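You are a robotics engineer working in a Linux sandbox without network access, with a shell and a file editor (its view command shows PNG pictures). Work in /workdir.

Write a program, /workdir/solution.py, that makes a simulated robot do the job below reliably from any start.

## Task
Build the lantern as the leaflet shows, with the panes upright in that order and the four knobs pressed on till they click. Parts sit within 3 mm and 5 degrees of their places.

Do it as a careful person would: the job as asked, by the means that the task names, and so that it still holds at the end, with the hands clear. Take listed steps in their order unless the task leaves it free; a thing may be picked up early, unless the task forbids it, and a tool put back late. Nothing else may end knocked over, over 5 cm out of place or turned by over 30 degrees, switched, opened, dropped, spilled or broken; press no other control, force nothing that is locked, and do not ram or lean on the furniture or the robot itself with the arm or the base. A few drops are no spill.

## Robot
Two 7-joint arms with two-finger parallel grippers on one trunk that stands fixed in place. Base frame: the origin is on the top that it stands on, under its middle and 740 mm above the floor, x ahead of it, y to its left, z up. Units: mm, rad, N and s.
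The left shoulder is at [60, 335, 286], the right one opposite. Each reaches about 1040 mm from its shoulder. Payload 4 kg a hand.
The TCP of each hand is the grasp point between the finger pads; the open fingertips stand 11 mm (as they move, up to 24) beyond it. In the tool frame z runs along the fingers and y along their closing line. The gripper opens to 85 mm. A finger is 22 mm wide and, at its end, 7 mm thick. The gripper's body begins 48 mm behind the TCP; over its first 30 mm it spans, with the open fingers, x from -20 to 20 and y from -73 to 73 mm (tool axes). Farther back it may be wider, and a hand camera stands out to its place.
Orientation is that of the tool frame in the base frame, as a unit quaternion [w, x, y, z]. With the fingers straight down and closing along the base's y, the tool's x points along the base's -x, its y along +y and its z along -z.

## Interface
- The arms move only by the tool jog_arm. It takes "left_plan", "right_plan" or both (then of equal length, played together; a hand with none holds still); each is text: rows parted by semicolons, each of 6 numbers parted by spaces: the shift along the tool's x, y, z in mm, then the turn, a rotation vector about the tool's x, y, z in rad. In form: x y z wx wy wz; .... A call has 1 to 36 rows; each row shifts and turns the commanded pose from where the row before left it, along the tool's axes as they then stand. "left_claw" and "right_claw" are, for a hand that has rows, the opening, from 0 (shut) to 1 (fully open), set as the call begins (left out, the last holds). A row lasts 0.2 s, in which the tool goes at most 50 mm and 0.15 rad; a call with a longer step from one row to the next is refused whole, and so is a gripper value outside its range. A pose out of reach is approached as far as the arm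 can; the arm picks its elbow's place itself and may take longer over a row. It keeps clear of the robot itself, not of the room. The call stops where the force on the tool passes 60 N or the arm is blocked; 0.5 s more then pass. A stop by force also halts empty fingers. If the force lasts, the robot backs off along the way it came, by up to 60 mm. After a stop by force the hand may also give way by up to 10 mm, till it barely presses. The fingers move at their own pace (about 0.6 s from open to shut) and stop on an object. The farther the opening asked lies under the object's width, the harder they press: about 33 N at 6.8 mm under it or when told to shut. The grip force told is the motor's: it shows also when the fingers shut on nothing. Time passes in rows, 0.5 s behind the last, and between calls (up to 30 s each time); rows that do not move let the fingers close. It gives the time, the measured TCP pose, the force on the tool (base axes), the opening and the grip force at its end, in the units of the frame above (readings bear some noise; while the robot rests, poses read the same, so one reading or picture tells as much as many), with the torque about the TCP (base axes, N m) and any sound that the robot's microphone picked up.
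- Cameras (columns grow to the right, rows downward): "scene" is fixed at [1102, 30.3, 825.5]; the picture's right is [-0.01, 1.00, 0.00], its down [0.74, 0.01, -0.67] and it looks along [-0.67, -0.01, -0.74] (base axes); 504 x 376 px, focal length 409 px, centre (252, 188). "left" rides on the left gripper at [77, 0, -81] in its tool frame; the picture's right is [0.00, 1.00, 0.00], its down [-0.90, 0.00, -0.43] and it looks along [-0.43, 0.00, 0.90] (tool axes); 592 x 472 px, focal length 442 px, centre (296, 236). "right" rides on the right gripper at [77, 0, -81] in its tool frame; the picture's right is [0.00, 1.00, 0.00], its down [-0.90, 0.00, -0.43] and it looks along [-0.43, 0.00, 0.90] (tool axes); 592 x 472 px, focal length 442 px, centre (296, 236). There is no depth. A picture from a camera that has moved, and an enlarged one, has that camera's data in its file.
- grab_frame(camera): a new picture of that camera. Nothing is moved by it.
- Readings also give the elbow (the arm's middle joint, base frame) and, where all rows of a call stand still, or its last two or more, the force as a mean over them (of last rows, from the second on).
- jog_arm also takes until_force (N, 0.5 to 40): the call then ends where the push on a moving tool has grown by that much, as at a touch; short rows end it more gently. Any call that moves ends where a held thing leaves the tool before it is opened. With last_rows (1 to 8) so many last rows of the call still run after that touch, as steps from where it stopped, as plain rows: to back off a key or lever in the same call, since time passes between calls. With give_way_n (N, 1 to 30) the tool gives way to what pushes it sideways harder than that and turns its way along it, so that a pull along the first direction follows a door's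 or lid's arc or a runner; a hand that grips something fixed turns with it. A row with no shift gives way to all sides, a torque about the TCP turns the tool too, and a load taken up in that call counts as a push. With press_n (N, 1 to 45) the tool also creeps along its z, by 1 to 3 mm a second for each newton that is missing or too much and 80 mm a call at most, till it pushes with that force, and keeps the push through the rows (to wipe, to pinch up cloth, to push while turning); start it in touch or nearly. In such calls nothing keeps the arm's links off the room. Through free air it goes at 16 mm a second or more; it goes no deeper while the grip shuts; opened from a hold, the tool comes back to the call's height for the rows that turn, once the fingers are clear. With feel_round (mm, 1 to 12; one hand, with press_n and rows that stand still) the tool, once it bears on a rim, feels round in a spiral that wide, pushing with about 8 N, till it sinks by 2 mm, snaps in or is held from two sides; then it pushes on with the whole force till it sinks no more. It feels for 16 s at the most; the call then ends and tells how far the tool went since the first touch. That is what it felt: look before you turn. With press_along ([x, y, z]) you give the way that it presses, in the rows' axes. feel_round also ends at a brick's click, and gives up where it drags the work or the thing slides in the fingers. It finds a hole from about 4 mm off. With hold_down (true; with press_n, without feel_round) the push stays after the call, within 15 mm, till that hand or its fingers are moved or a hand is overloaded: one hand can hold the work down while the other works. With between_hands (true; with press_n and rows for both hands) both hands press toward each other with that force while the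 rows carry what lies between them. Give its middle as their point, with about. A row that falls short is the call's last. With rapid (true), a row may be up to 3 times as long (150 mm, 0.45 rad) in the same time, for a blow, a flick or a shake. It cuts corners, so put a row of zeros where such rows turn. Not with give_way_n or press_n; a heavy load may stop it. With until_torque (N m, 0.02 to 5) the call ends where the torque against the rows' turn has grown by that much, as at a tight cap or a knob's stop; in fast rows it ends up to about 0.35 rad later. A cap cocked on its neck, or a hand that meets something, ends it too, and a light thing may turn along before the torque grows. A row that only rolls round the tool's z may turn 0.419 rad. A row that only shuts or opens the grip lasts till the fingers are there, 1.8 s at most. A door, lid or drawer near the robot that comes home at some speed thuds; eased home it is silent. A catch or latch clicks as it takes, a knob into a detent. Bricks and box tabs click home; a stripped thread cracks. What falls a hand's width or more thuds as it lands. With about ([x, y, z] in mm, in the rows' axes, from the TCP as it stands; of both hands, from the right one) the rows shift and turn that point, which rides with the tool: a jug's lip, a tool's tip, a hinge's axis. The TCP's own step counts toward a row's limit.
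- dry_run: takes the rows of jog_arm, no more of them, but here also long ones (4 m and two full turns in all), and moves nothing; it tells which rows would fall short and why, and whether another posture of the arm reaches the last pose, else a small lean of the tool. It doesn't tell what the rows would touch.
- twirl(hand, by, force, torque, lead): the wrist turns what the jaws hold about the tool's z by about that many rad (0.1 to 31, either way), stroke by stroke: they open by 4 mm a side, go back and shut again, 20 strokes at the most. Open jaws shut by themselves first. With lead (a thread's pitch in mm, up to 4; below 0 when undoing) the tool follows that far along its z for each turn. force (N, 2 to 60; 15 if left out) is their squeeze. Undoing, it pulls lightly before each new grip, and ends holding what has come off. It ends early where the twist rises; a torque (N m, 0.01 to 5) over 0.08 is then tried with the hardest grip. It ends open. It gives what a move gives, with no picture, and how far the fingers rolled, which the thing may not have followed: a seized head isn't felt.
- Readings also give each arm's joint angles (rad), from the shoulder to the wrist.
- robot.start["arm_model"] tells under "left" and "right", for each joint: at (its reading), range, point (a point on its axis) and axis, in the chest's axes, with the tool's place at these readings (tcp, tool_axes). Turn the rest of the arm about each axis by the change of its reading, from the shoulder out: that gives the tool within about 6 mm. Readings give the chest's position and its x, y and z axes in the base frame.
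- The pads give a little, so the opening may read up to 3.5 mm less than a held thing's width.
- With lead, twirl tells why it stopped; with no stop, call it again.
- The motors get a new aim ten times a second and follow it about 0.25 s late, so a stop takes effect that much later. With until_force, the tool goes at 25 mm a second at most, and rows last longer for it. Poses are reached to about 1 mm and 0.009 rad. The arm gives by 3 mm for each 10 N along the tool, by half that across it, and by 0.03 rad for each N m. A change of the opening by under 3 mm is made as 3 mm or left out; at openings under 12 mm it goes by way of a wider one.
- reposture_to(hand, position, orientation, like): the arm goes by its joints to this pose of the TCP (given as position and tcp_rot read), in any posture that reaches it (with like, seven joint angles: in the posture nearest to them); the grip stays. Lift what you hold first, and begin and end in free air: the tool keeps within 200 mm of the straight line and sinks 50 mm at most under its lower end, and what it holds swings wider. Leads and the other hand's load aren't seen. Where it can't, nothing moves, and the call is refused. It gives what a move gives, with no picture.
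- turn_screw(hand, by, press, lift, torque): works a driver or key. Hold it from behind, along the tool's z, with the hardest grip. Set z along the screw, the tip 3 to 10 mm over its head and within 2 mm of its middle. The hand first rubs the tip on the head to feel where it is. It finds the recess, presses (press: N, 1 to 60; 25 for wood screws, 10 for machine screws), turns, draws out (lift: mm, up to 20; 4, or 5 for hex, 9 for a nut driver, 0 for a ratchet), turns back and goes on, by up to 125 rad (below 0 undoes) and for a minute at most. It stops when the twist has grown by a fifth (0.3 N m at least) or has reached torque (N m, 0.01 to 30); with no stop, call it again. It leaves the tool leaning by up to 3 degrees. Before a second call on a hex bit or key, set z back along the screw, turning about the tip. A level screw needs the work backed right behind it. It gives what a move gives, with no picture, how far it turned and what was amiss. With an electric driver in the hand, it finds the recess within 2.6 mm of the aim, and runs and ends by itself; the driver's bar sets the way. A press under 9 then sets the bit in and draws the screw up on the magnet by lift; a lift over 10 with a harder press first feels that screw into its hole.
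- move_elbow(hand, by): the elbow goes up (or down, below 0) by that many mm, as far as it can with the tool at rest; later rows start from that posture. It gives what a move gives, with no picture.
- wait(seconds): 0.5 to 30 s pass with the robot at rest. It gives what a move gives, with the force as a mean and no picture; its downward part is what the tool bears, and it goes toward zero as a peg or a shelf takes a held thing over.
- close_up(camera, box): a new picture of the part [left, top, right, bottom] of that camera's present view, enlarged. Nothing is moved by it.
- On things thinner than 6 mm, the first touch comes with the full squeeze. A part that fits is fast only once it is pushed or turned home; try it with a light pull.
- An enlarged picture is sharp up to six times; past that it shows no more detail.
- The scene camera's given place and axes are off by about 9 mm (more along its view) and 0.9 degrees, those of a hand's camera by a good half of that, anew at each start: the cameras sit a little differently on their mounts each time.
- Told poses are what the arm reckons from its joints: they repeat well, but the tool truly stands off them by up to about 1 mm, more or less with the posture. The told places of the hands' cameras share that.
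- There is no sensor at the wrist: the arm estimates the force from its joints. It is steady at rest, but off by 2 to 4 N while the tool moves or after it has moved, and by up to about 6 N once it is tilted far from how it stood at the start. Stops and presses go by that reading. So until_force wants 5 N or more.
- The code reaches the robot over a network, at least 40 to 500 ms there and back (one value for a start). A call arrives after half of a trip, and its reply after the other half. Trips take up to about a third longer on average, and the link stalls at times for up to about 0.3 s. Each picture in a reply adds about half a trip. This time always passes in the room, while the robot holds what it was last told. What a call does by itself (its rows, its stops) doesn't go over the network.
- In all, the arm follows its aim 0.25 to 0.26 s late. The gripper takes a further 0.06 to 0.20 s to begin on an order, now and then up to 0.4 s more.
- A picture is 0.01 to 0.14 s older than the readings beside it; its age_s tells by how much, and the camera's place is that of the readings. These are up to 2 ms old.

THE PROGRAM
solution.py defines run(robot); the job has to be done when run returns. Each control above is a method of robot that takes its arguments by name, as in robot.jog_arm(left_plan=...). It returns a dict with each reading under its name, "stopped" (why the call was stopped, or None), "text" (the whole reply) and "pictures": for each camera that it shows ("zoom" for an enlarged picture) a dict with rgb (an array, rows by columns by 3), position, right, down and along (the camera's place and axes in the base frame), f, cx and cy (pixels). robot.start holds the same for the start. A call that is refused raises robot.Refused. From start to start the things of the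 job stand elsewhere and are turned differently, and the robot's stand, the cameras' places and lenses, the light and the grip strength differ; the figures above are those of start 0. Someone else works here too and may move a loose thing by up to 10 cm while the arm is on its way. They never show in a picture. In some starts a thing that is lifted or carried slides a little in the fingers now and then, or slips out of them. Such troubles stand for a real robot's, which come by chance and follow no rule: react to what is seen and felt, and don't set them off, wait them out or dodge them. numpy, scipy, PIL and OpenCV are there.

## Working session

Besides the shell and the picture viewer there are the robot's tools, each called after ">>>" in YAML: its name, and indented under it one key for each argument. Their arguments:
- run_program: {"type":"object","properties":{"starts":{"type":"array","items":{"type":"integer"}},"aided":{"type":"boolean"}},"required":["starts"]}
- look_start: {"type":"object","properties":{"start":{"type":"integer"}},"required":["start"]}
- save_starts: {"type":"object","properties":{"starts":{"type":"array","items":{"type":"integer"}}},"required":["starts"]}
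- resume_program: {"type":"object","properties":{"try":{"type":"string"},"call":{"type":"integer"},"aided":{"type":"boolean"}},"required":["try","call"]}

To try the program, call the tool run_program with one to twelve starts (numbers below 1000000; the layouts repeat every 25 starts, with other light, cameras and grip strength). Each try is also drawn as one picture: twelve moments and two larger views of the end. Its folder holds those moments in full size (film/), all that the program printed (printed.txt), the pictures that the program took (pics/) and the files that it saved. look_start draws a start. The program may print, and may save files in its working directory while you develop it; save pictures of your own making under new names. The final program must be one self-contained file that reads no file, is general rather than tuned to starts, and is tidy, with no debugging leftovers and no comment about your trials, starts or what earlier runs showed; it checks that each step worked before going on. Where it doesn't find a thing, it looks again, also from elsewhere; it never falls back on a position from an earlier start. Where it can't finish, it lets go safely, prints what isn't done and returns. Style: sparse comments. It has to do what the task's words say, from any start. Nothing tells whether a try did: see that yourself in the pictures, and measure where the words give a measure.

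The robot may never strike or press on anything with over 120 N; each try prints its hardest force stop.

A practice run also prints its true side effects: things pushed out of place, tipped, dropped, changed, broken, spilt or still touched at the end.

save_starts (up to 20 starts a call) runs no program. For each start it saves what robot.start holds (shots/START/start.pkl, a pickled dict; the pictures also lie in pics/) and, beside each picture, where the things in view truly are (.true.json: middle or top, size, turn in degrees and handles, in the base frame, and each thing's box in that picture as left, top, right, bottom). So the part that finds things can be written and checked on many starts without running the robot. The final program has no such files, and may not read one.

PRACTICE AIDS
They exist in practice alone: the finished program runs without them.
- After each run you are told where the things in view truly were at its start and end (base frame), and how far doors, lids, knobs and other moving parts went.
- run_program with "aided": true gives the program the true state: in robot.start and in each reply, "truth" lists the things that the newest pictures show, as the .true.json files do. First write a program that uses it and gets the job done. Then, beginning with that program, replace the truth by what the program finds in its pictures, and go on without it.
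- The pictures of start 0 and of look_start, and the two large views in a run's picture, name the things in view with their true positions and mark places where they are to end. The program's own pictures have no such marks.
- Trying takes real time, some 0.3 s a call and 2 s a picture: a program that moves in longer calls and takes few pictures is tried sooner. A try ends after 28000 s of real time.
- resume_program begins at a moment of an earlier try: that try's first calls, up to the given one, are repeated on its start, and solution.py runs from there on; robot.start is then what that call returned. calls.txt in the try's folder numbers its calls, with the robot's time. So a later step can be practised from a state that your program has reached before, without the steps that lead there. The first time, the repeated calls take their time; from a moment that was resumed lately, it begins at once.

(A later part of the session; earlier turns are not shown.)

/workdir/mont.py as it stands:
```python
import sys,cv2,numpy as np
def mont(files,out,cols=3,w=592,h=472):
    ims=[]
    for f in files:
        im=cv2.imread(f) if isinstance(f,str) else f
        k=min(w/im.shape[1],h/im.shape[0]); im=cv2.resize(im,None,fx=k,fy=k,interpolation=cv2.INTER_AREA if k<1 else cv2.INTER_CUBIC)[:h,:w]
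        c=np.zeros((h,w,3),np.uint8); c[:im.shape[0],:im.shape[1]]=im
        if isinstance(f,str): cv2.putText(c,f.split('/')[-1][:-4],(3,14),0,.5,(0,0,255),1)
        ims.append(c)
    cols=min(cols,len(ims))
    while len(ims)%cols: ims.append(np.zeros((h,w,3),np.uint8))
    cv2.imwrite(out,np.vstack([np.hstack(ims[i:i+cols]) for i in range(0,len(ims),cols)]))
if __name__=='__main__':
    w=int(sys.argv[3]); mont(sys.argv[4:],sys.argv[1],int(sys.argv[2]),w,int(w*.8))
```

```bash
cd /workdir && cat src/c_vision.py src/e_bench.py
```

```text
# ---------------------------------------------------------------- seeing

# Hue (degrees) and saturation: no, full, full and no membership; then the least brightness.
COLOURS = {
    'brown': ((-5, 10, 28, 33), (0.06, 0.14, 1, 2), 0.0),
    'wood': ((22, 27, 42, 50), (0.24, 0.34, 1, 2), 0.1),
    'glare': ((40, 46, 66, 74), (0.09, 0.14, 0.34, 0.42), 0.74),
    'gold': ((33, 39, 62, 80), (0.3, 0.45, 1, 2), 0.12),
    'paper': ((-190, -180, 180, 190), (-1, 0, 0.13, 0.22), 0.6),
    'white': ((-190, -180, 180, 190), (-1, 0, 0.13, 0.22), 0.72),
    'mat': ((140, 155, 190, 200), (0.12, 0.2, 1, 2), 0.12),
    'pink': ((295, 310, 348, 358), (0.06, 0.14, 1, 2), 0.2),
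    'yellow': ((40, 45, 62, 70), (0.3, 0.45, 1, 2), 0.25),
    'green': ((85, 100, 138, 150), (0.15, 0.25, 1, 2), 0.18),
    'blue': ((192, 200, 225, 240), (0.2, 0.35, 1, 2), 0.25),
}
MAT = np.array([0.63, 1.0, 0.97])  # the mat's colour, by which each camera's cast is measured
BLENDS = {'tan': ('wood', 'glare'), 'stained': [shape.colour for shape in PANES]}


class Camera:
    def __init__(self, robot, name):
        self.robot, self.name = robot, name
        self.mount = Pose()  # where it truly sits, relative to its told place
        self.casts = []
        self.sight = View(robot.start['pictures'][name], self)

    def balanced(self, rgb):
        """The picture, from 0 to 1, less the camera's colour cast, which fades in the highlights."""
        rgb = np.float32(rgb) / 255
        coarse = cv2.resize(rgb, (100, 80), interpolation=cv2.INTER_AREA)
        h, s, v = cv2.split(cv2.cvtColor(coarse, cv2.COLOR_RGB2HSV))
        mat = coarse[(abs(h - 170) < 45) & (s > 0.1) & (v > 0.25)]
        if len(mat) > 1000:
            self.casts.append(np.median(mat / mat[:, 1:2], axis=0) / MAT)
        cast = np.median(self.casts or [1], axis=0)
        return np.float32(rgb / cast ** np.interp(rgb.min(2, keepdims=True), (0.75, 1), (0.75, 0))).clip(0, 1)

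    def shoot(self, points=None, border=12.0):
        """A picture, enlarged to the points and a border (mm) round them if any are given."""
        sight = self.sight
        if points is not None:
            pixels = sight.project(points)
            pad = border * sight.f / norm(points.mean(0) - sight.pose.p)
            low, high = (pixels.min(0) - pad).clip(0, sight.size), (pixels.max(0) + pad).clip(0, sight.size)
            zoom = min(5.0, *(sight.size / np.maximum(high - low, 1)))
            if zoom > 1.15:
                half = sight.size / zoom / 2
                middle = np.clip((low + high) / 2, half, sight.size - half)
                reply = self.robot.close_up(camera=self.name, box=[int(v) for v in np.r_[middle - half, middle + half]])
                return View(reply['pictures']['zoom'], self)
        return View(self.robot.grab_frame(camera=self.name)['pictures'][self.name], self)


class View:
    def __init__(self, picture, camera):
        self.rgb, self.camera, self.f = camera.balanced(picture['rgb']), camera, picture['f']
        u, _, vt = np.linalg.svd(np.c_[picture['right'], picture['down'], picture['along']])
        self.told = Pose(picture['position'], u @ vt)
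        self.middle = np.array([picture['cx'], picture['cy']]) - 0.5
        self.size = np.array(self.rgb.shape[1::-1])
        self.blockers, self.table, self.maps = [], None, {}

    pose = property(lambda self: self.told @ self.camera.mount)

    def without(self, solids, table=None):
        """The view less the solids and, with the table's outline, less what lies beyond that."""
        view = copy.copy(self)
        view.blockers, view.table, view.maps = self.blockers + solids, table, {}
        return view

    def project(self, points):
        q = self.pose.local(points)
        return self.middle + self.f * q[..., :2] / np.maximum(q[..., 2:], 1.0)

    def rays(self, pixels):
        return np.c_[(pixels - self.middle) / self.f, np.ones(len(pixels))] @ self.pose.R.T

    def ground(self, pixels):
        rays = self.rays(pixels)
        return self.pose.p - rays * self.pose.p[2] / np.minimum(rays[:, 2:], -0.05)

    def shows(self, points, border=2):
        pixels = self.project(points)
        return ((pixels > border) & (pixels < self.size - 1 - border)).all(-1)

    def layer(self, name):
        """The picture in Lab or HSV, its unblocked part, its lines (as doubled angles) or the membership of a colour."""
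        if name in self.maps:
            return self.maps[name]
        if name == 'lab':
            out = cv2.cvtColor(self.rgb, cv2.COLOR_RGB2Lab) * np.float32([1, 1.3, 1.3])
        elif name == 'light':
            out = self.layer('lab')[..., 0]
        elif name == 'hsv':
            out = cv2.cvtColor(cv2.GaussianBlur(self.rgb, (0, 0), 0.8), cv2.COLOR_RGB2HSV)
        elif name == 'open':
            rows, columns = np.mgrid[2:self.size[1]:4, 2:self.size[0]:4]
            pixels = np.c_[columns.ravel(), rows.ravel()]
            free = ~hidden(self.pose.p + 3000 * self.rays(pixels), self.pose.p, self.blockers)
            if self.table is not None:
                free &= inset(self.ground(pixels), self.table) > 0
            free = ndimage.minimum_filter(free.reshape(rows.shape), 3)
            out = cv2.resize(free.astype(np.float32), tuple(map(int, self.size)), interpolation=cv2.INTER_NEAREST)
        elif name == 'lines':
            lab = cv2.GaussianBlur(self.layer('lab'), (0, 0), 0.7)
            slope = ((np.gradient(lab, axis=0) - 1j * np.gradient(lab, axis=1)) ** 2).sum(2)
            out = ndimage.gaussian_filter(slope / (abs(slope) + 25) * self.layer('open'), 1.8)
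        elif name == 'board':
            out = self.layer('open') - self.layer('mat')
        elif name in BLENDS:
            out = np.max([self.layer(colour) for colour in BLENDS[name]], axis=0)
        else:
            hues, saturations, dark = COLOURS[name]
            h, s, v = cv2.split(self.layer('hsv'))
            h = (h - np.mean(hues) + 180) % 360 - 180 + np.mean(hues)
            out = (np.interp(h, hues, (0, 1, 1, 0)) * np.interp(s, saturations, (0, 1, 1, 0))
                   * np.interp(v, (dark - 0.08, dark + 0.08), (0, 1))).astype(np.float32) * self.layer('open')
        self.maps[name] = out
        return out

    def sample(self, points, *names):
        pixels = np.rint(self.project(points)).astype(int)
        shown = ((pixels >= 0) & (pixels < self.size)).all(-1)
        pixels[~shown] = 0
        return [self.layer(name)[pixels[..., 1], pixels[..., 0]] * shown for name in names]

    def probe(self, edges, reach):
        """Looks across each edge for steps in colour: their offsets (mm), their strengths and the way across."""
        pose = self.pose
        points = edges[:, :3]
        across = unit(np.cross(edges[:, 3:], points - pose.p))
        pixels = self.project(points)
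        along = unit(self.project(points + 0.1 * edges[:, 3:]) - pixels)
        normal = along[:, ::-1] * (1, -1)
        scale = ((self.project(points + 0.1 * across) - pixels) * normal).sum(1) / 0.1
        span = np.ceil(min(reach * np.median(abs(scale)), 70)) + 4
        steps = np.arange(-span, span + 0.1, 0.5)
        strip = 0
        for side in (-1, 0, 1):
            grid = ((pixels + side * along)[:, None] + steps[:, None] * normal[:, None]).astype(np.float32)
            strip = strip + cv2.remap(self.layer('lab'), grid, None, cv2.INTER_LINEAR, borderMode=cv2.BORDER_REPLICATE)
        slope = norm(ndimage.gaussian_filter1d(strip / 3, 1.8, axis=1, order=1), axis=2) * 2
        before, here, after = slope[:, :-2], slope[:, 1:-1], slope[:, 2:]
        peaks = here * ((here >= before) & (here > after))
        best = np.argsort(-peaks, axis=1)[:, :5]
        fine = steps[1:-1] + 0.25 * (after - before) / np.maximum(2 * here - before - after, 1e-6)
        height = np.take_along_axis(peaks, best, 1)
        nearby = np.take_along_axis(ndimage.maximum_filter1d(here, 21, axis=1), best, 1)
        strength = height ** 2 / (height ** 2 + 1.5 ** 2) * height / (nearby + 1e-6)
        offsets = np.take_along_axis(fine, best, 1).clip(-span, span) / scale[:, None]
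        return offsets, strength, across, 1 / abs(scale)


def visible(things, view, others=()):
    eye = view.pose.p
    edges = np.vstack([moved(t.shape.outline(t.pose.local(eye)), t.pose) for t in things])
    edges = edges[view.shows(edges[:, :3]) & (norm(np.cross(edges[:, 3:], unit(edges[:, :3] - eye)), axis=1) > 0.1)]
    return edges[~hidden(edges[:, :3], eye, solids_of(things) + list(others) + view.blockers)]


def agree(slopes, offsets, strengths, pixel, reach, tries):
    """The small move (in units of doubt) that lays most model edges on picture edges, and the share that it lays there."""
    def support(moves, width):
        miss = (offsets - (moves @ slopes.T)[..., None]) / np.hypot(width, 0.7 * pixel)[:, None]
        return strengths * np.exp(-0.5 * miss.astype(np.float32) ** 2)

    def merit(moves, width):
        return support(moves, width).max(2).mean(1) - 0.004 * (moves ** 2).sum(1)

    count = slopes.shape[1]
    moves = np.vstack([np.zeros(count), rng.normal(0, 0.8, (tries, count))])
    moves = moves[np.r_[0, np.argsort(-merit(moves, reach / 7))[:min(tries, 8)]]]
    for width in np.geomspace(max(reach / 4, 0.25), 0.15, 8):
        weights = support(moves, width)
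        wanted = offsets[np.arange(len(offsets)), weights.argmax(2)]
        weights = weights.max(2) / (width ** 2 + 0.5 * pixel ** 2) / 8
        normal = np.einsum('mn,ni,nj->mij', weights, slopes, slopes) + np.eye(count)
        moves = np.linalg.solve(normal, ((weights * wanted) @ slopes)[..., None])[..., 0]
    best = moves[merit(moves, 0.2).argmax()]
    return best, float(support(best[None], 0.3).max(2).mean())


def fit(things, views, twists, reach, others=(), pivot=None):
    """Moves the things as one until their edges lie on those in the views. Gives the share of edges that match."""
    share = 0.0
    for part, tries in ((1, 300), (0.4, 0)):
        centre = things[0].centre if pivot is None else pivot
        rows = []
        for view in views:
            edges = visible(things, view, others)
            if len(edges):
                edges = edges[np.linspace(0, len(edges) - 1, min(len(edges), 1200 // len(views))).astype(int)]
                offsets, strengths, across, pixel = view.probe(edges, reach * part)
                rows.append((np.c_[across, np.cross(edges[:, :3] - centre, across)] @ twists.T, offsets, strengths, pixel))
        if sum(len(row[0]) for row in rows) < 12:
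            return 0.0
        move, share = agree(*map(np.concatenate, zip(*rows)), reach * part, tries)
        displace(things, Pose(centre).twisted(move @ twists) @ Pose(-centre))
    return share


def level(shift, yaw, lift=0.3):
    return freedom([X * shift, Y * shift, Z * lift], [Z * yaw * DEG])


def loose(shift, angle):
    return freedom(np.eye(3) * shift, np.eye(3) * angle * DEG)


def coverage(points, colour, views):
    """How much of each set of points has the colour, over the views that show it."""
    hits = seen = 0
    for view in views:
        member, shown = view.sample(points, colour, 'open')
        hits, seen = hits + member.sum(-1), seen + shown.sum(-1)
    return hits / np.maximum(seen, 0.7 * points.shape[-2] * min(len(views), 2))


def table_outline(views):
    """The sides of the hull round the large patches of mat in the views."""
    points = []
    for view in views:
        labels = ndimage.label(ndimage.binary_opening(ndimage.binary_closing(view.layer('mat') > 0.5), iterations=2))[0]
        sizes = np.bincount(labels[labels > 0], minlength=1)
        points.append(view.ground(np.argwhere(sizes[labels] > 0.15 * sizes.max())[:, ::-1]))
    return ConvexHull(np.vstack(points)[:, :2]).equations


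def inset(points, outline):
    return -(points[:, :2] @ outline[:, :2].T + outline[:, 2]).max(1)


def likeness(shape, poses, views, count=120):
    """How well the colours and lines of the views speak for the shape in each of the poses."""
    marks = sum(weight * coverage(poses @ points[:count], colour, views) for (colour, weight), points in shape.cues.items())
    edges = shape.edges[::len(shape.edges) // count + 1]
    points, ahead = poses @ edges[:, :3], poses @ (edges[:, :3] + edges[:, 3:])
    for view in views:
        way = unit(view.project(ahead) - view.project(points)) @ (1, -1j)
        marks += (view.sample(points, 'lines')[0] * way ** 2).real.mean(-1) * 1.5 / len(views)
    return marks


def propose(shape, views, rests, allowed, keep, tumble=0.0):
    """Poses in which the shape, resting in one of the given ways, fills a patch of its colour; the likeliest first."""
    def spun(turns, angles):
        return Rotation.from_rotvec(angles).as_matrix() @ turns

    core, n = shape.inside.mean(0), 40000
    places, turns = [np.zeros((0, 3))], [np.zeros((0, 3, 3))]
    for view in views:
        pixels = np.argwhere(view.layer(shape.colour) > 0.5)[:, ::-1]
        if len(pixels):
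            rays = view.rays(rng.choice(pixels, n))
            which = rng.integers(len(rests), size=n)
            R = spun(np.array([r.R for r in rests])[which], np.outer(rng.uniform(-np.pi, np.pi, n), Z))
            arms = np.einsum('nij,nj->ni', R, rng.choice(shape.inside, n))
            drop = np.array([r.p[2] for r in rests])[which] + arms[:, 2] - view.pose.p[2]
            p = view.pose.p + rays * (drop / np.minimum(rays[:, 2], -0.05))[:, None] - arms
            good = np.flatnonzero(allowed(p + R @ core))[:12000 // len(views)]
            places.append(p[good])
            turns.append(R[good])
    places, turns = np.concatenate(places), np.concatenate(turns)
    if not len(places):
        return []
    order = np.argsort(-likeness(shape, Pose(places, turns), views, 50))
    cells = np.floor(np.c_[(places + turns @ core)[:, :2] / max(0.4 * shape.radius, 25), turns[:, :2, 0], turns[:, 2, 2] + 0.5])
    best = order[np.sort(np.unique(cells[order], axis=0, return_index=True)[1])[:20 + 12 * keep]]
    places, turns = places[best], turns[best]
    for size in np.geomspace(0.3, 0.015, 14):
        noise = rng.normal(0, size, (len(places), 16, 6)) * np.linspace(0, 1, 16)[:, None]
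        noise = noise.reshape(-1, 6) * (1, 1, tumble / 8, tumble, tumble, 1.5 + tumble)
        p, R = places.repeat(16, 0), turns.repeat(16, 0)
        Rs = spun(R, noise[:, 3:])
        ps = p + (R - Rs) @ core + noise[:, :3] * shape.radius * 0.6
        marks = likeness(shape, Pose(ps, Rs), views).reshape(-1, 16)
        best = 16 * np.arange(len(places)) + marks.argmax(1)
        places, turns = ps[best], Rs[best]
    found = []
    for k in np.argsort(-marks.max(1)):
        pose = Pose(places[k], turns[k])
        if marks[k].max() > 0.1 and all(norm(pose @ core - other.pose @ core) > 17 for other in found):
            found.append(Thing(shape, pose))
    return found[:keep]


def filled(thing, views, others=()):
    """The share of the thing's unhidden body that has its colour."""
    hits = seen = 0
< truncated lines 293-448 >
... self.views = None, []  # of the whole table, and of the thing last inspected
        self.unknown = 280.0  # how high things may stand that have not been found yet
        self.berths = {arm: self.berth(arm) for arm in self.arms}

    def trunk(self):
        return [rod(47, 0, 340, *arm.chain.foot[:2]) for arm in self.arms] + [rod(55, 0, 120), rod(36, 0, 700)]

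    def others(self, *things):
        return solids_of([t for t in self.things if t not in things])

    def obstacles(self, *things):
        idle = [s for arm in self.arms if arm is not self.arm for s in arm.solids()]
        roof = [box((0, -700, -1), (1200, 700, self.unknown))]
        return self.others(self.arm.load, *things) + self.trunk() + idle + roof

    def overview(self, points=None, border=15.0):
        view = self.scene.shoot(points, border)
        view.blockers = [s for arm in self.arms for s in arm.solids()]
        return view

    def home(self, arm, reach=450, angle=0.5):
        return arm.chain.from_polar([reach, angle * np.sign(arm.chain.foot[1]), 400, 0, 0, 0])

    def berth(self, arm):
        """Where the arm waits: at home, or farther aside if it would hide much from the scene camera there."""
        poses = self.home(arm), self.home(arm, 330, 1.35)
        shown = [self.scene.sight.without(arm.solids(pose)).layer('open').mean() for pose in poses]
        return poses[int(shown[1] > 1.12 * shown[0])]

    def rise(self, arm):
        high = arm.chain.from_polar(arm.chain.raised(arm.chain.polar(arm.tool), 400))
        arm.retreat(Z, -arm.tool.z)
        arm.glide(high, 40, 0)

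    def unfold(self):
        for arm in self.arms:
            self.rise(arm)
        for arm in self.arms[::-1]:
            arm.reposture(self.home(arm))

    def straighten(self, tolerance):
        """Where the joints have wandered from the plain posture, goes home and takes that again. Tells whether it did."""
        arm = self.arm
        if abs(arm.joints - arm.chain.sketch(arm.tool)[2])[:6].max() < tolerance:
            return False
        if not arm.travel(self.home(arm), self.obstacles()):
            self.rise(arm)
        arm.reposture(self.home(arm))
        return True

    def travel(self, goal, width=None):
        def arrives():
            return self.arm.travel(goal, self.obstacles(), width)

        return arrives() or (self.straighten(0.6) and arrives())

    def go(self, goal, width=None):
        if not self.travel(goal, width):
            raise Trouble(f'the {self.arm.name} arm found no free way')

    def use(self, arm):
        if arm is not self.arm:
            self.go(self.berths[self.arm])
            self.arm = arm
        if not arm.calibrated:
            self.calibrate()

    def turn_to(self, point):
        """Takes the right arm, unless the point is far from it and much nearer to the left one."""
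        right, left = (norm(flat(point) - arm.chain.foot) for arm in self.arms)
        self.use(self.arms[int(right > max(left, 700) + 90)])

    def vantage(self, point, distance, spin=0, lean=0, aside=0.0):
        """The tool's pose from which its camera sees the point, a little aside of the picture's middle."""
        R = turn(Z * bearing(point - self.arm.chain.foot)) @ turn(Y * lean * DEG) @ turn(Z * spin * DEG) @ HAND_DOWN
        return Pose(point - R @ (LENS @ (distance * unit(np.array([aside, -0.12, 1])))), R)

    def can_stand(self, tool):
        solids = self.obstacles()
        return clearance(self.arm.bulk(FULL_OPEN), tool, solids) > 25 and self.arm.chain.reaches(tool, solids)

    def view_from(self, tools, points=None, border=25.0):
        """A picture from the first of the tool's poses that the arm can take, in a list; else an empty list."""
        for tool in itertools.islice(filter(self.can_stand, tools), 5):
            if self.travel(tool, None if self.arm.load else FULL_OPEN):
                return [self.arm.look(points, border).without(self.arm.load.solids if self.arm.load else [])]
        return []

    def views_of(self, thing, count, border=25.0):
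        """Pictures of the thing from different sides, with as little as possible in the way."""
        arm, views, centre = self.arm, [], thing.centre
        points = thing.pose @ thing.shape.inside[:30]
        near = [s for s in self.others(thing) + self.trunk() if s.distance(centre[None])[0] < 150]
        hand = finger_solids(arm.width) + Thing(arm.load.shape, arm.grip).solids if arm.load else finger_solids(FULL_OPEN)
        distance = 130 + 1.7 * (thing.shape.radius + border)
        choices = []
        for farther, *angles in itertools.product((1, 1.25, 1.6), (0, -50, 50, -100, 100, 180), (0, -20, 20, -40), (0, -0.36, 0.36)):
            tool = self.vantage(centre, distance * farther, *angles)
            sight = arm.sight(tool)
            covered = hidden(points, sight.pose.p, near + [s.at(tool) for s in hand]).mean()
            edge_on = max(0, 1 - np.linalg.svd(np.cross(points - points.mean(0), unit(centre - sight.pose.p)))[1][1] / 50)
            unseen = covered + edge_on - sight.shows(thing.corners, 15).mean()
            choices.append((3 * farther + 6 * unseen + 0.3 * arm.chain.effort(tool), tool))

        def cost(choice):
            own, tool = choice
            alike = sum(max(0, 1 - between(tool @ LENS.p - centre, v.pose.p - centre) / (38 * DEG)) for v in views)
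            return own + 6 * alike + twist_between(tool, arm.aim) + norm(tool.p - arm.aim.p) / 1000

        for _ in range(count):
            views += self.view_from([tool for _, tool in sorted(choices, key=cost)], thing.corners, border)
        return views

    def rests(self, shape):
        """The ways in which a loose part may lie on the mat, a board or the lantern."""
        floors = [0, 9, 16, DECK] + [DECK + BODY + FRAME_THICK] * (len(self.built) > 5)
        turns = [turn(X * lean * DEG) for lean in ((0, 0, 0, 45) if shape is FRAME else (0, 0, 45, 90, 90, 140))]
        turns += [turn(X * lean * DEG) @ tilted(90).R for lean in (0, 45) if shape in PANES]
        return [Pose(Z * (floor - (shape.hull @ R[2]).min()), R) for R in turns for floor in floors]

    def vacant(self, points, *things):
        return (gaps(points + Z * 0.1, self.others(*things, *self.boards) + self.trunk(), 5) > 1) & (points[:, 0] > -60)

    def could_lie(self, shape, points, *things):
        """Whether a thing not yet accounted for could have its middle at these points."""
        propped = gaps(points, self.others(*things), shape.radius) < np.minimum(shape.radius, points[:, 2] - 1)
        return self.vacant(points, *things) & (propped | (points[:, 2] < 30) | (shape not in STEPS))

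    def inspect(self, thing, ways=None, border=25.0, again=True):
        """Looks closely where the thing is thought to be and settles its pose. Tells whether it is there."""
        def allowed(points):
            return (norm(points - core, axis=1) < border + 0.5 * shape.radius) & self.could_lie(shape, points, thing)

        def proposals(keep):
            return propose(shape, views, ways or self.rests(shape), allowed, keep, 0 if ways else 1.5)

        shape, core, others = thing.shape, thing.pose @ thing.shape.inside.mean(0), self.others(thing)
        count = 1 if not self.arm.calibrated else 3 if shape in (KNOB, POST) or thing.lean > 30 * DEG else 2
        self.views = views = self.views_of(thing, count, border)
        if not views:
            return False
        if self.arm.calibrated:
            best, share = identify(Thing(shape, thing.pose), proposals, views, others)
        else:
            (best,), share = max((locate([t], views[0], others) for t in [thing] + proposals(2)), key=lambda result: result[1])
        coloured = filled(best, views, others)
        cut_off = norm(best.centre - thing.centre) > 12 and not all(view.shows(best.corners).all() for view in views)
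        if again and cut_off and coloured > 0.3 and not ways:
            thing.pose = best.pose
            return self.inspect(thing, ways, border, False)
        if share < (0.51 if shape in (KNOB, TEALIGHT, BASE) else 0.42) or coloured < (0.15 if share > 0.68 else 0.35):
            return False
        if shape in STEPS and self.vacant(best.pose @ shape.inside + Z * 2, thing).mean() < 0.4:
            return False
        if shape in (TEALIGHT, KNOB) and best.lean < 7 * DEG:
            displace([best], Pose(best.centre, swing(best.pose.z, Z)) @ Pose(-best.centre))
        if shape in PANES:
            best.pose = best.pose.shifted(-Z * np.clip(headroom(best, solids_of(self.boards)), -2, 0) * (best.lean > 30 * DEG))
            best.pose = best.pose @ UPENDED if best.lean > 165 * DEG else best.pose
        thing.pose = best.pose if self.arm.calibrated else standing(flat(best.pose.p), bearing(best.pose.x))
        return True

    def glance(self, point):
        return self.view_from(self.vantage(point, far, 0, lean) for far in (480, 580, 400) for lean in (0, -20, -40))

    def glances(self, near):
        """Fresh pictures, first round the given places and then of the whole table."""
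        for point in near:
            yield self.views_of(Thing(KNOB, Pose(flat(point) + Z * 16)), 2, 160)
        yield [self.overview()]
        for reach, angle in ((200, 0), (200, 70), (450, 55), (450, 25), (450, -5), (750, 5), (750, 25), (750, 45)):
            yield self.glance(self.arm.chain.foot + reach * heading(-angle * DEG * np.sign(self.arm.chain.foot[1])))

    def sightings(self, shape, views, keep, ways=None):
        """Where the views suggest a thing of this shape that is not accounted for yet."""
        def allowed(points):
            by_the_work = not (ways and self.built) or norm(flat(points - self.built[0].centre), axis=1) < 500
            return self.could_lie(shape, points) & (inset(points, table) > -30) & by_the_work

        table = table_outline([self.scene.sight] + views)
        floors = [t for t in self.things if t.shape.colour in ('board', 'brown') and t.shape.colour != shape.colour]
        known = [s.grown(2) for s in self.others(*floors) + self.trunk()]
        return propose(shape, [v.without(known, None if ways else table) for v in views], ways or self.rests(shape), allowed, keep)

    def find(self, shape, views=(), near=(), ways=None):
        """Finds a thing of this shape that is not accounted for yet."""
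        def merit(thing):
            best, share = likeliest(copies([thing]), pictures, self.others())
            return share + 0.5 * filled(best, pictures, self.others())

        checked = []
        for pictures in itertools.chain([list(views)], self.glances(near)):
            things = [thing for thing in self.sightings(shape, pictures, 2 if ways else 7, ways)
                      if sum(norm(thing.centre - point) < 25 for point in checked) < 2]
            for thing in things if ways else sorted(things, key=merit, reverse=True)[:2]:
                checked.append(thing.centre)
                if self.inspect(thing, ways, 40):
                    self.things.append(thing)
                    return thing
        raise Trouble(f'no {shape.name} was found')

    def relocate(self):
        """Finds the lantern again after it was moved."""
        base, unknown = self.built[0], self.unknown
        shape = assembly('lantern', 'brown', copies(self.built, base.pose.inv()))
        self.things = [t for t in self.things if t not in self.built]
        self.unknown = max(unknown, shape.corners[:, 2].max())
        try:
            found = self.find(shape, [self.overview(base.corners, 150)], [base.centre], [Pose()])
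            self.things.remove(found)
            displace(self.built, found.pose @ base.pose.inv())
        finally:
            self.things += self.built
            self.unknown = unknown

    def calibrate(self):
        """Measures the hand camera's mount on the lantern."""
        arm, base = self.arm, self.built[0]
        corners = np.vstack([t.corners for t in self.built])
        middle, close = flat(base.centre) + Z * corners[:, 2].mean(), 235 + corners[:, 2].max()
        views = []
        for spin, aside, farther in ((0, -0.36, 120), (0, 0.36, 120), (110, 0, 0), (40, -0.2, 0), (-40, 0.2, 0), (-110, 0, 0)):
            ways = itertools.product((0, -15, -30, -45), (0, 50, 100, 150))
            views += self.view_from((self.vantage(middle, close + farther + more, spin, lean, aside) for lean, more in ways), corners)
        for _ in range(2):
            misses = calibrate(arm.camera, self.built, views, self.others(*self.built))
        if misses is None or len(misses) < 5 or misses.max() > 0.9:
            arm.camera.mount = Pose()
            self.relocate()
            raise Trouble(f'the {arm.name} camera could not be measured')
        arm.calibrated = True

    def add_rack(self, shape, picture):
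        rack = self.find(shape, [picture], ways=[Pose()])
        rack.shape = POST_BOARD if shape is POST_RACK else PANE_BOARD
        self.boards.append(rack)
        return rack.pose

    def add_leaflet(self, views, elsewhere=()):
        """Finds the leaflet on its stand, which faces the work."""
        self.things = [t for t in self.things if t.shape is not LEAFLET]
        for pictures in itertools.chain([views], elsewhere):
            guesses = [likeliest([t], pictures, [])[0] for t in self.sightings(LEAFLET, pictures, 8, [LEAFLET_REST])
                       if flat(self.built[0].centre - t.centre) @ t.pose.z > 0 and filled(t, pictures) > 0.42]
            if guesses:
                self.things.append(max(guesses, key=lambda t: likeness(LEAFLET, t.pose, pictures) + filled(t, pictures)))
                return self.things[-1]
        raise Trouble('no leaflet was found')

    def survey(self):
        self.travel(self.berths[self.arm])
        self.things, self.built, self.boards, self.unknown = [], [], [], 280.0
        self.picture = picture = self.overview()
        base = self.find(BASE, [picture], ways=[Pose()])
        self.built.append(base)
        align(picture, [base], 0, 1.2)
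        leaflet = self.add_leaflet([picture], self.glances([]))
        above = self.glance(leaflet.centre)
        self.add_leaflet([picture] + above)
        self.unknown = 125.0
        self.calibrate()
        align(picture, [base], 0, 0.6)
        self.add_leaflet([picture] + above)

        pose = self.add_rack(PANE_RACK, picture)
        orders = [[Thing(shape, pose @ slot) for shape, slot in zip(PANES, slots)] for slots in itertools.permutations(SLOTS)]
        self.things += max(orders, key=lambda panes: sum(filled(t, self.views) for t in panes))
        self.things += self.sightings(FRAME, self.views + [picture], 1)
        pose = self.add_rack(POST_RACK, picture)
        self.things += [Thing(POST, pose @ hole) for hole in HOLES]
        align(picture, self.things, 4, 0.2)
        self.things += self.sightings(TEALIGHT, self.views + [picture], 1)
        self.things += self.sightings(KNOB, self.views, 4)
        self.unknown = 0.0
```

```bash
cd /workdir; sed -n 288,400p src/c_vision.py; sed -n 1,75p src/e_bench.py
```

```text
def filled(thing, views, others=()):
    """The share of the thing's unhidden body that has its colour."""
    hits = seen = 0
    for view in views:
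        points = thing.pose @ thing.shape.inside
        member, shown = view.sample(points[~hidden(points, view.pose.p, others)], thing.shape.colour, 'open')
        hits, seen = hits + member.sum(), seen + shown.sum()
    return hits / max(seen, 20)


def grooved(post, views, others):
    """How well dark stripes on the post's faces, and their lack, agree with where its grooves should be."""
    strips = np.array([[(8.1, y, z) for z in range(8, 96, 4)] for y in (0, -4.8, 4.8)])
    total = 0.0
    for view, (quarter, sign) in itertools.product(views, zip(QUARTERS, (1, 1, -1, -1))):
        face = post.pose @ quarter
        light, shown = view.sample(face @ strips, 'light', 'open')
        clear = shown.all(0) & ~hidden(face @ strips[0], view.pose.p, others)
        if between(face.x, view.pose.p - post.centre) < 81 * DEG and clear.sum() > 6:
            darker = np.median(1 - light[0, clear] / (light[1:, clear].min(0) + 1))
            total += sign * np.clip(darker - 0.13, -0.08, 0.08)
    return total


def upright_motif(pane, views, others):
    """How well the motif agrees with which end of the pane is taken for its top, from -1 to 1."""
    spots = np.array([(side * x, 0, z) for x, z in MARKS[pane.shape] for side in (-1, 1)])
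    total = 0.0
    for view in views:
        face = spots + Y * 1.5 * np.sign(pane.pose.local(view.pose.p)[1])
        pairs = pane.pose @ np.array([face, UPENDED @ face])
        light, shown = view.sample(pairs, 'light', 'open')
        clear = shown.all(0) & ~hidden(pairs.reshape(-1, 3), view.pose.p, others).reshape(2, -1).any(0)
        total += np.mean(np.clip((light[0] - light[1]) / 10, -1, 1) * clear) / len(views)
    return total


def locate(things, view, others=()):
    """Fits copies of the things to a view whose camera may sit well off its told place. Gives them and the match."""
    best = (things, 0.0)
    for scatter in (0, 5, 5, 8, 8, 8, 12, 12, 12, 12, 16, 16):
        trial = copies(things, Pose(rng.normal(0, scatter, 3)))
        fit(trial, [view], level(6, 2, 7), 14, others)
        fit(trial, [view], loose(2, 0.5), 4, others)
        best = max(best, (trial, fit(trial, [view], loose(1, 0.5), 2, others)), key=lambda result: result[1])
        if best[1] > 0.65:
            break
    return best


def calibrate(camera, things, views, others=()):
    """Finds the camera's mount from views of things that stood still. Gives the mismatch (mm) of each view."""
    first = things[0].pose
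    seen = []
    for view in views:
        trial, share = locate(things, view, others)
        if share > 0.45:
            edges = visible(trial, view, others)[:, :3]
            seen.append((view, trial[0].pose.local(edges), view.project(edges)))
    if len(seen) < 4:
        return None

    def misses(x):
        camera.mount = Pose().twisted(x[:6])
        pose = first.twisted(np.r_[x[6:8], -first.p[2], 0, 0, x[8]])
        return pose, [(v.project(pose @ p) - pixels).ravel() * norm(v.pose.p - pose.p) / v.f / len(p) ** 0.5
                      for v, p, pixels in seen]

    doubt = np.r_[[5] * 3, [0.01] * 3, 50, 50, 1]
    x = least_squares(lambda x: np.concatenate(misses(x)[1] + [0.1 * x / doubt]), np.zeros(9), x_scale=doubt).x
    pose, left = misses(x)
    displace(things, pose @ first.inv())
    return np.array([norm(miss) for miss in left])


def align(view, things, shift, angle, others=()):
    """Corrects the place of the view's camera so that it sees the things where they are known to be."""
    eye, trial = view.pose, copies(things)
    reach = 2.5 * angle * DEG * norm(eye.p - things[0].centre)
    share = fit(trial, [view], freedom(turns=eye.R.T * angle * DEG), reach, others, eye.p)
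    if shift:
        share = fit(trial, [view], loose(shift, shift / 20), 2 * shift, others)
    if share > 0.3:
        view.camera.mount = view.told.inv() @ things[0].pose @ trial[0].pose.inv() @ eye
    return share > 0.3


# ---------------------------------------------------------------- finding things

def look_alikes(shape):
    """The poses, in its own frame, for which a part is easily mistaken."""
    core = Z * shape.inside[:, 2].mean()
    if shape is POST:
        turns = [q.R @ turn(X * flip) for q in QUARTERS for flip in (0, np.pi)]
    elif shape is KNOB:
        turns = [swing(Z, np.array(axis)) for axis in itertools.product((0, 1, -1), repeat=3) if any(axis)]
    elif shape.name == 'lantern':
        turns = [q.R for q in QUARTERS]
    elif shape in PANES:
        turns = [tilted(angle).R for angle in (0, 90, 180, 270)]
    else:
        turns = [np.eye(3)] + [turn(X * np.pi)] * (shape is TEALIGHT)
    poses = [Pose(core - R @ core, R) for R in turns]
    return (poses + [Pose(Z * by) for by in (-17, -9, 9, 17) if shape is POST]
            + [poses[1].shifted((x, 0, z)) for x, z in 12 * CORNERS if shape in PANES])


def headroom(thing, others):
    """How far the thing floats over what could bear it, or below 0 how far it is sunk in; a tenon doesn't count."""
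    hull = thing.shape.hull
    return gaps(thing.pose @ hull[hull[:, 2] >= 0], others).min()


def likeliest(guesses, views, others):
    """Fits each guess to the views, the better ones again. Gives the best and the share of its edges that match."""
    def improve(guess, scale):
        twists, reach = (loose(2, 220 / guess.shape.radius), 5) if guess.shape in STEPS else (level(5, 2, 1), 12)
        share = fit([guess], views, twists * scale, reach * scale, others)
        unborne = np.clip(abs(headroom(guess, others)) - 3, 0, 8)
        grooves = grooved(guess, views, others) if guess.shape is POST else 0
        motif = upright_motif(guess, views, others) if guess.shape in MARKS else 0
        return share + 0.5 * filled(guess, views, others) + grooves + 0.3 * motif - 0.03 * unborne, share, guess

    if not guesses:
        return None, 0.0
    for scale, keep in ((1, 8), (0.7, 4), (0.45, 2), (0.3, 1)):
        results = sorted((improve(guess, scale) for guess in guesses), key=lambda result: -result[0])[:keep]
        guesses = [guess for _, _, guess in results]
    return guesses[0], results[0][1]


def identify(guess, proposals, views, others):
    """As likeliest, but it goes on with fresh proposals, and poses like the best one, till the match is good."""
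    shape = guess.shape
    best, share = likeliest([guess] + proposals(2), views, others)
    for count in (0, 0, 6, 0, 6, 0):
        changes = look_alikes(shape) + [Pose(shape.centre).twisted(twist) @ Pose(-shape.centre)
                                        for twist in rng.normal(0, 6, (4 * count, 6)) / np.repeat([1, 0.6 * shape.radius], 3)]
        rivals = [Thing(shape, best.pose @ change) for change in changes]
        rivals += [Thing(shape, Pose(best.centre - shape.centre))] * (shape in (KNOB, TEALIGHT))
        for rival in rivals * (shape in (KNOB, TEALIGHT)):
            rival.pose = rival.pose.shifted(-Z * np.clip(headroom(rival, others), -10, 10))
        before = share
        best, share = likeliest([best] + rivals + (proposals(count) if count else []), views, others)
        hopeless = share < 0.5 and filled(best, views, others) < 0.3
        if hopeless or shape not in STEPS or (0.72 if shape in PANES + [FRAME] else 0.57) < share < before + 0.04:
            break
    return best, share


class Bench:
    """What is known of the table, and the looking that keeps it true."""

    def __init__(self, robot):
        self.arms = [Arm(robot, 'right'), Arm(robot, 'left')]
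        self.scene = Camera(robot, 'scene')
        self.things, self.built, self.boards = [], [], []
        self.picture, self.views = None, []  # of the whole table, and of the thing last inspected
        self.unknown = 280.0  # how high things may stand that have not been found yet
```

```bash
cd /workdir && cat seg.sh; ls runs | tail -15; ./seg.sh 34 181 0 480 'frame\|TROUBLE\|calib' 220 | head -80
```

```text
#!/bin/bash
# seg.sh run start c0 c1 pattern
awk -v a=$3 -v b=$4 '{c=substr($1,3)+0} c>=a&&c<=b' /workdir/runs/$(printf %03d $1)_start$2/log.txt | grep "$5" | sed 's/ t[0-9]* / /; s/  */ /g; s/\[ /[/g; s/ \]/]/g; s/ drift.*//' | cut -c1-${6:-150}
031_start56
032_start56
033_start56
034_start171
034_start173
034_start174
034_start175
034_start176
034_start177
034_start178
034_start179
034_start180
034_start181
034_start182
034_start183
[c35 v8] calibrate [0.16 0.17 0.16 0.11 0.13 0.16] [-4.41 -2.18 -0.19] [-0.65 0.1 0.07] base c[439.2 55.2 9.7] yaw21.7 lean0.0/0
[c35 v8] calibrate [0.16 0.17 0.16 0.12 0.13 0.16] [-4.41 -2.18 -0.19] [-0.65 0.1 0.07] base c[439.2 55.2 9.7] yaw21.7 lean0.0/0
[c41 v10] sightings ['frame c[754.9 338.9 14.] yaw-134.9 lean0.0/0']
[c371 v111] calibrate [0.18 0.23 0.34 0.26 0.23 0.31] [-4.4 1.6 2.06] [-0.08 -0.02 0.06] base c[438.8 56. 9.7] yaw21.6 lean0.0/0
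[c371 v111] calibrate [0.18 0.22 0.34 0.26 0.23 0.31] [-4.39 1.62 2.06] [-0.08 -0.02 0.06] base c[438.8 56. 9.7] yaw21.6 lean0.0/0
[c377 v113] likeliest 3 frame c[758.7 343.5 10.5] yaw45.2 lean5.8/41 0.88 0.11
[c377 v113] likeliest 2 frame c[758.7 343.5 10.5] yaw45.2 lean5.8/41 0.88 0.11
[c377 v113] inspect False frame c[754.9 338.9 14.] yaw-134.9 lean0.0/0
[c383 v115] sightings ['frame c[760.2 344.4 5.] yaw135.8 lean0.0/0', 'frame c[751.9 345.1 21.] yaw48.8 lean0.0/0', 'frame c[742. 362. 5.] yaw134.8 lean0.0/0', 'frame c[741.6 332.2 25.] yaw-40.9 lean0.0/0']
[c383 v115] likeliest 1 frame c[758.4 344. 11.2] yaw135.2 lean5.8/40 0.82 0.14
[c383 v115] likeliest 1 frame c[758.4 344. 11.2] yaw45.3 lean5.8/40 0.82 0.12
[c383 v115] likeliest 1 frame c[739.2 363.6 6.] yaw134.7 lean0.6/68 0.26 0.06
[c383 v115] likeliest 1 frame c[741.6 334.5 28.6] yaw-43.7 lean5.0/14 0.28 0.1
[c383 v115] likeliest 1 frame c[778.4 326. 4.7] yaw137.5 lean3.0/-32 0.26 0.06
[c383 v115] likeliest 1 frame c[718.6 305.5 61.] yaw75.3 lean44.5/-15 0.22 0.11
[c383 v115] likeliest 1 frame c[740.2 307.7 53.6] yaw83.5 lean43.8/-5 0.22 0.08
[c389 v117] likeliest 3 frame c[758.4 343.5 11.4] yaw-44.9 lean5.9/41 0.91 0.1
[c389 v117] likeliest 2 frame c[758.4 343.5 11.4] yaw-44.9 lean5.9/41 0.91 0.1
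[c389 v117] inspect False frame c[760.2 344.4 5.] yaw135.8 lean0.0/0
[c395 v119] likeliest 3 frame c[758.5 343.7 11.] yaw-44.9 lean6.0/42 0.88 0.01
[c395 v119] likeliest 2 frame c[758.5 343.7 11.] yaw-44.9 lean6.0/42 0.88 0.01
[c395 v119] inspect False frame c[751.9 345.1 21.] yaw48.8 lean0.0/0
[c396 v120] sightings ['frame c[759.6 339.9 14.] yaw-46.9 lean0.0/0', 'frame c[764.9 337.2 25.] yaw135.3 lean0.0/0', 'frame c[783.3 324.6 63.1] yaw41.8 lean45.0/-48', 'frame c[823.6 399.2 14.] yaw-46.5 lean0.0/0']
[c396 v120] likeliest 1 frame c[779.2 326.2 66.7] yaw43.9 lean42.3/-42 0.44 0.55
[c396 v120] likeliest 1 frame c[824.8 399.7 13.] yaw-47.5 lean1.7/-163 0.37 0.32
[c396 v120] likeliest 1 frame c[818.2 281.8 4.8] yaw-135.2 lean1.1/120 0.43 0.35
[c396 v120] likeliest 1 frame c[828.8 274.6 24.4] yaw-133.5 lean1.9/-5 0.42 0.35
[c396 v120] likeliest 1 frame c[738.4 315.7 19.5] yaw41.7 lean1.2/-174 0.37 0.41
[c405 v123] likeliest 3 frame c[758.6 343.9 10.5] yaw135.1 lean5.9/41 0.81 0.02
[c405 v123] likeliest 2 frame c[758.6 343.9 10.5] yaw135.1 lean5.9/41 0.81 0.02
[c405 v123] inspect False frame c[783.3 324.6 63.1] yaw41.8 lean45.0/-48
[c411 v125] likeliest 3 frame c[758.4 344.3 10.1] yaw45.2 lean5.7/40 0.84 0.02
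[c411 v125] likeliest 2 frame c[758.4 344.3 10.1] yaw45.2 lean5.7/40 0.84 0.02
[c411 v125] inspect False frame c[818.6 283.2 5.] yaw-134.8 lean0.0/0
[c423 v129] sightings ['frame c[698. 269.2 63.1] yaw136.2 lean45.0/46', 'frame c[726.7 297.9 43.1] yaw142.3 lean45.0/52', 'frame c[701.1 344.6 43.1] yaw89.7 lean45.0/-0', 'frame c[694.3 334.2 63.1] yaw93.8 lean45.0/4']
[c423 v129] likeliest 1 frame c[695.9 267. 61.6] yaw133.2 lean45.7/43 0.26 0.07
[c423 v129] likeliest 1 frame c[724.8 298.9 43.4] yaw141.1 lean45.0/53 0.36 0.31
[c423 v129] likeliest 1 frame c[700.8 345.5 43.5] yaw89.9 lean43.4/0 0.44 0.19
[c423 v129] likeliest 1 frame c[694. 334.6 63.3] yaw93.2 lean44.7/4 0.43 0.21
[c423 v129] likeliest 1 frame c[736.3 282.2 52.] yaw144.0 lean46.5/53 0.35 0.28
[c423 v129] likeliest 1 frame c[666.2 312.4 59.3] yaw133.3 lean52.7/44 0.27 0.04
[c423 v129] likeliest 1 frame c[736.7 353.4 5.4] yaw-55.9 lean1.5/15 0.27 0.19
[c432 v132] likeliest 3 frame c[758.4 343.7 10.7] yaw-134.8 lean6.0/42 0.83 0.02
[c432 v132] likeliest 2 frame c[758.4 343.7 10.7] yaw-134.8 lean6.0/42 0.83 0.02
[c432 v132] inspect False frame c[694.3 334.2 63.1] yaw93.8 lean45.0/4
[c441 v135] likeliest 3 frame c[758.5 343.7 11.1] yaw135.1 lean5.9/43 0.86 0.03
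[c441 v135] likeliest 2 frame c[758.5 343.7 11.1] yaw135.1 lean5.9/43 0.86 0.03
[c441 v135] inspect False frame c[701.1 344.6 43.1] yaw89.7 lean45.0/-0
[c447 v137] sightings ['frame c[758.3 345. 5.] yaw45.1 lean0.0/0', 'frame c[759. 342. 25.] yaw-45.5 lean0.0/0', 'frame c[740.8 364.1 5.] yaw-47.0 lean0.0/0', 'frame c[741.3 327.5 14.] yaw-46.0 lean0.0/0']
[c447 v137] likeliest 1 frame c[740.8 361.8 6.6] yaw-45.0 lean2.7/-25 0.42 0.0
[c447 v137] likeliest 1 frame c[741.4 327. 11.7] yaw-45.0 lean4.0/31 0.42 0.0
[c447 v137] likeliest 1 frame c[774.8 359.5 17.7] yaw-135.2 lean4.9/-136 0.31 0.0
[c447 v137] likeliest 1 frame c[741. 357. 23.] yaw44.4 lean5.6/144 0.3 0.0
[c447 v137] likeliest 1 frame c[747.5 348. 62.6] yaw44.8 lean44.2/-46 0.27 0.0
[c453 v139] likeliest 3 frame c[758.3 343.7 11.1] yaw-134.8 lean6.1/42 0.88 0.03
[c453 v139] likeliest 2 frame c[758.3 343.7 11.1] yaw-134.8 lean6.1/42 0.88 0.03
[c453 v139] inspect False frame c[741.3 327.5 14.] yaw-46.0 lean0.0/0
[c459 v141] likeliest 3 frame c[758.3 343.7 11.3] yaw-134.8 lean6.1/41 0.86 0.06
[c459 v141] likeliest 2 frame c[758.3 343.7 11.3] yaw-134.8 lean6.1/41 0.86 0.06
[c459 v141] inspect False frame c[740.8 364.1 5.] yaw-47.0 lean0.0/0
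[c462 v142] sightings ['frame c[760.1 339.1 21.] yaw-46.0 lean0.0/0', 'frame c[759.8 350. 5.] yaw44.5 lean0.0/0', 'frame c[744.5 333.2 5.] yaw-134.9 lean0.0/0', 'frame c[743.6 323.3 21.] yaw-133.2 lean0.0/0']
[c462 v142] likeliest 1 frame c[776.8 325.1 14.9] yaw134.9 lean3.2/54 0.4 0.04
[c462 v142] likeliest 1 frame c[787.3 282.2 58.9] yaw-159.9 lean45.2/111 0.35 0.01
[c462 v142] likeliest 1 frame c[751.9 309.9 52.2] yaw153.8 lean42.6/66 0.32 0.01
[c468 v144] likeliest 3 frame c[758.4 343.8 11.] yaw-44.9 lean6.0/42 0.87 0.01
[c468 v144] likeliest 2 frame c[758.4 343.8 11.] yaw-44.9 lean6.0/42 0.87 0.01
[c468 v144] inspect False frame c[776.8 324.2 14.] yaw131.4 lean0.0/0
[c477 v147] likeliest 3 frame c[758.5 343.8 10.9] yaw-44.9 lean6.0/41 0.87 0.06
[c477 v147] likeliest 2 frame c[758.5 343.8 10.9] yaw-44.9 lean6.0/41 0.87 0.06
[c477 v147] inspect False frame c[785.6 282.3 59.1] yaw-159.7 lean45.0/110
[c480 v148] TROUBLE no frame was found
```

```bash
cd /workdir && cat core.py | head -70; cat show.py; python3 show.py 34 181 3 420 111- 112- 117- 118- 108- 109-
```

```text
import glob,pickle,sys
for _f in sorted(glob.glob('/workdir/src/*.py')): exec(compile(open(_f).read(),_f,'exec'))
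np.set_printoptions(suppress=True,linewidth=200,precision=2)
from mont import mont
class Cam0(Camera):
    def __init__(s,name): s.name=name; s.mount=Pose(); s.casts=[]
def load_view(f,cams):
    d=pickle.load(open(f,'rb')); cam=cams.setdefault(d['cam'],Cam0(d['cam']))
    d['pic']['rgb']=cv2.imdecode(d['png'],1)
    v=View(d['pic'],cam); v.blockers=[Solid(k,Pose(p,R),h) for k,p,R,h in d['blockers']]; v.info=d; v.mount=Pose(*d['mount']); return v
def load_run(n,start=None,which=None):
    run=glob.glob('/workdir/runs/%03d_*%s'%(n,'' if start is None else 'start%d'%start))[0]; cams={}
    V=[load_view(f,cams) for f in (sorted(glob.glob(run+'/view*.pkl')) if which is None else [run+'/view%03d.pkl'%i for i in which])]
    for v in V: v.camera.mount=v.mount
    return V
def draw(v,things,others=(),k=1,im=None,col=(0,0,255)):
    if im is None: im=cv2.resize(np.uint8(v.rgb*255+.5)[:,:,::-1],None,fx=k,fy=k,interpolation=cv2.INTER_CUBIC)
    if things:
        for u in v.project(visible(things,v,others)[:,:3]): cv2.circle(im,tuple(np.round(((u+.5)*k-.5)*16).astype(int)),12,col,-1,cv2.LINE_AA,4)
    return im
def desc(t): return '%s c%s yaw%.1f lean%.1f'%(t.shape.name,t.centre.round(1),bearing(t.pose.x)/DEG,t.lean/DEG)
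def truths(V):
    out=[]
    for v in V:
        for t in v.info['truth'] or []:
            if not any(o['name']==t['name'] and o['centre']==t['centre'] for o in out): out.append(t)
    return out
def cal12(s):
    V=load_run(12,s); T=truths(V); t=[t for t in T if 'base' in t['name']][0]
    b=Thing(BASE,standing(flat(t['centre']),t['yaw']*DEG))
    for _ in range(2): calibrate(V[1].camera,[b],V[7:12])
    return V,T,b
SHAPES={s.name:s for s in [BASE,POST,FRAME,TEALIGHT,KNOB,POST_BOARD,PANE_BOARD,POST_RACK,PANE_RACK,LEAFLET]+PANES}
def world(v):
    out=[]
    for n,p,R,built,held in v.info['extra']['things']:
        t=Thing(SHAPES[n],Pose(p,R)); t.built=built; t.held=held; out.append(t)
    return out
class FakeRobot:
    class Refused(Exception): pass
    def __init__(s,start): s.start=pickle.load(open('/workdir/shots/%d/start.pkl'%start,'rb'))
def builder(n,s,i,shot=None):
    v=load_run(n,s,[i])[0]; b=Builder(FakeRobot(s%25 if shot is None else shot)); b.things=world(v); b.built=[t for t in b.things if t.built]; b.built.sort(key=lambda t:t.shape is not BASE)
    b.boards=[t for t in b.things if t.shape in (PANE_BOARD,POST_BOARD)]; b.unknown=0; b.picture=load_run(n,s,[0])[0]
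    for a in b.arms: a.aim=a.tool=b.home(a); a.joints=a.chain.posture(a.tool)
    return b
# show.py run start cols width views... (view[:worldview]; 'n-' = no overlay)
from core import *
n,s,cols,w=map(int,sys.argv[1:5]); ims=[]
for a in sys.argv[5:]:
    i=int(a.rstrip('-').split(':')[0]); v=load_run(n,s,[i])[0]
    j=int(a.split(':')[1]) if ':' in a else i
    u=load_run(n,s,[j])[0]
    if u.camera.name==v.camera.name: v.camera.mount=u.mount
    im=draw(v,[] if a.endswith('-') else world(u),k=max(1,w/v.size[0])); cv2.putText(im,a,(3,16),0,.6,(255,0,255),2); ims.append(im)
mont(ims,'v/a.png',cols,w,int(w*.8))
```

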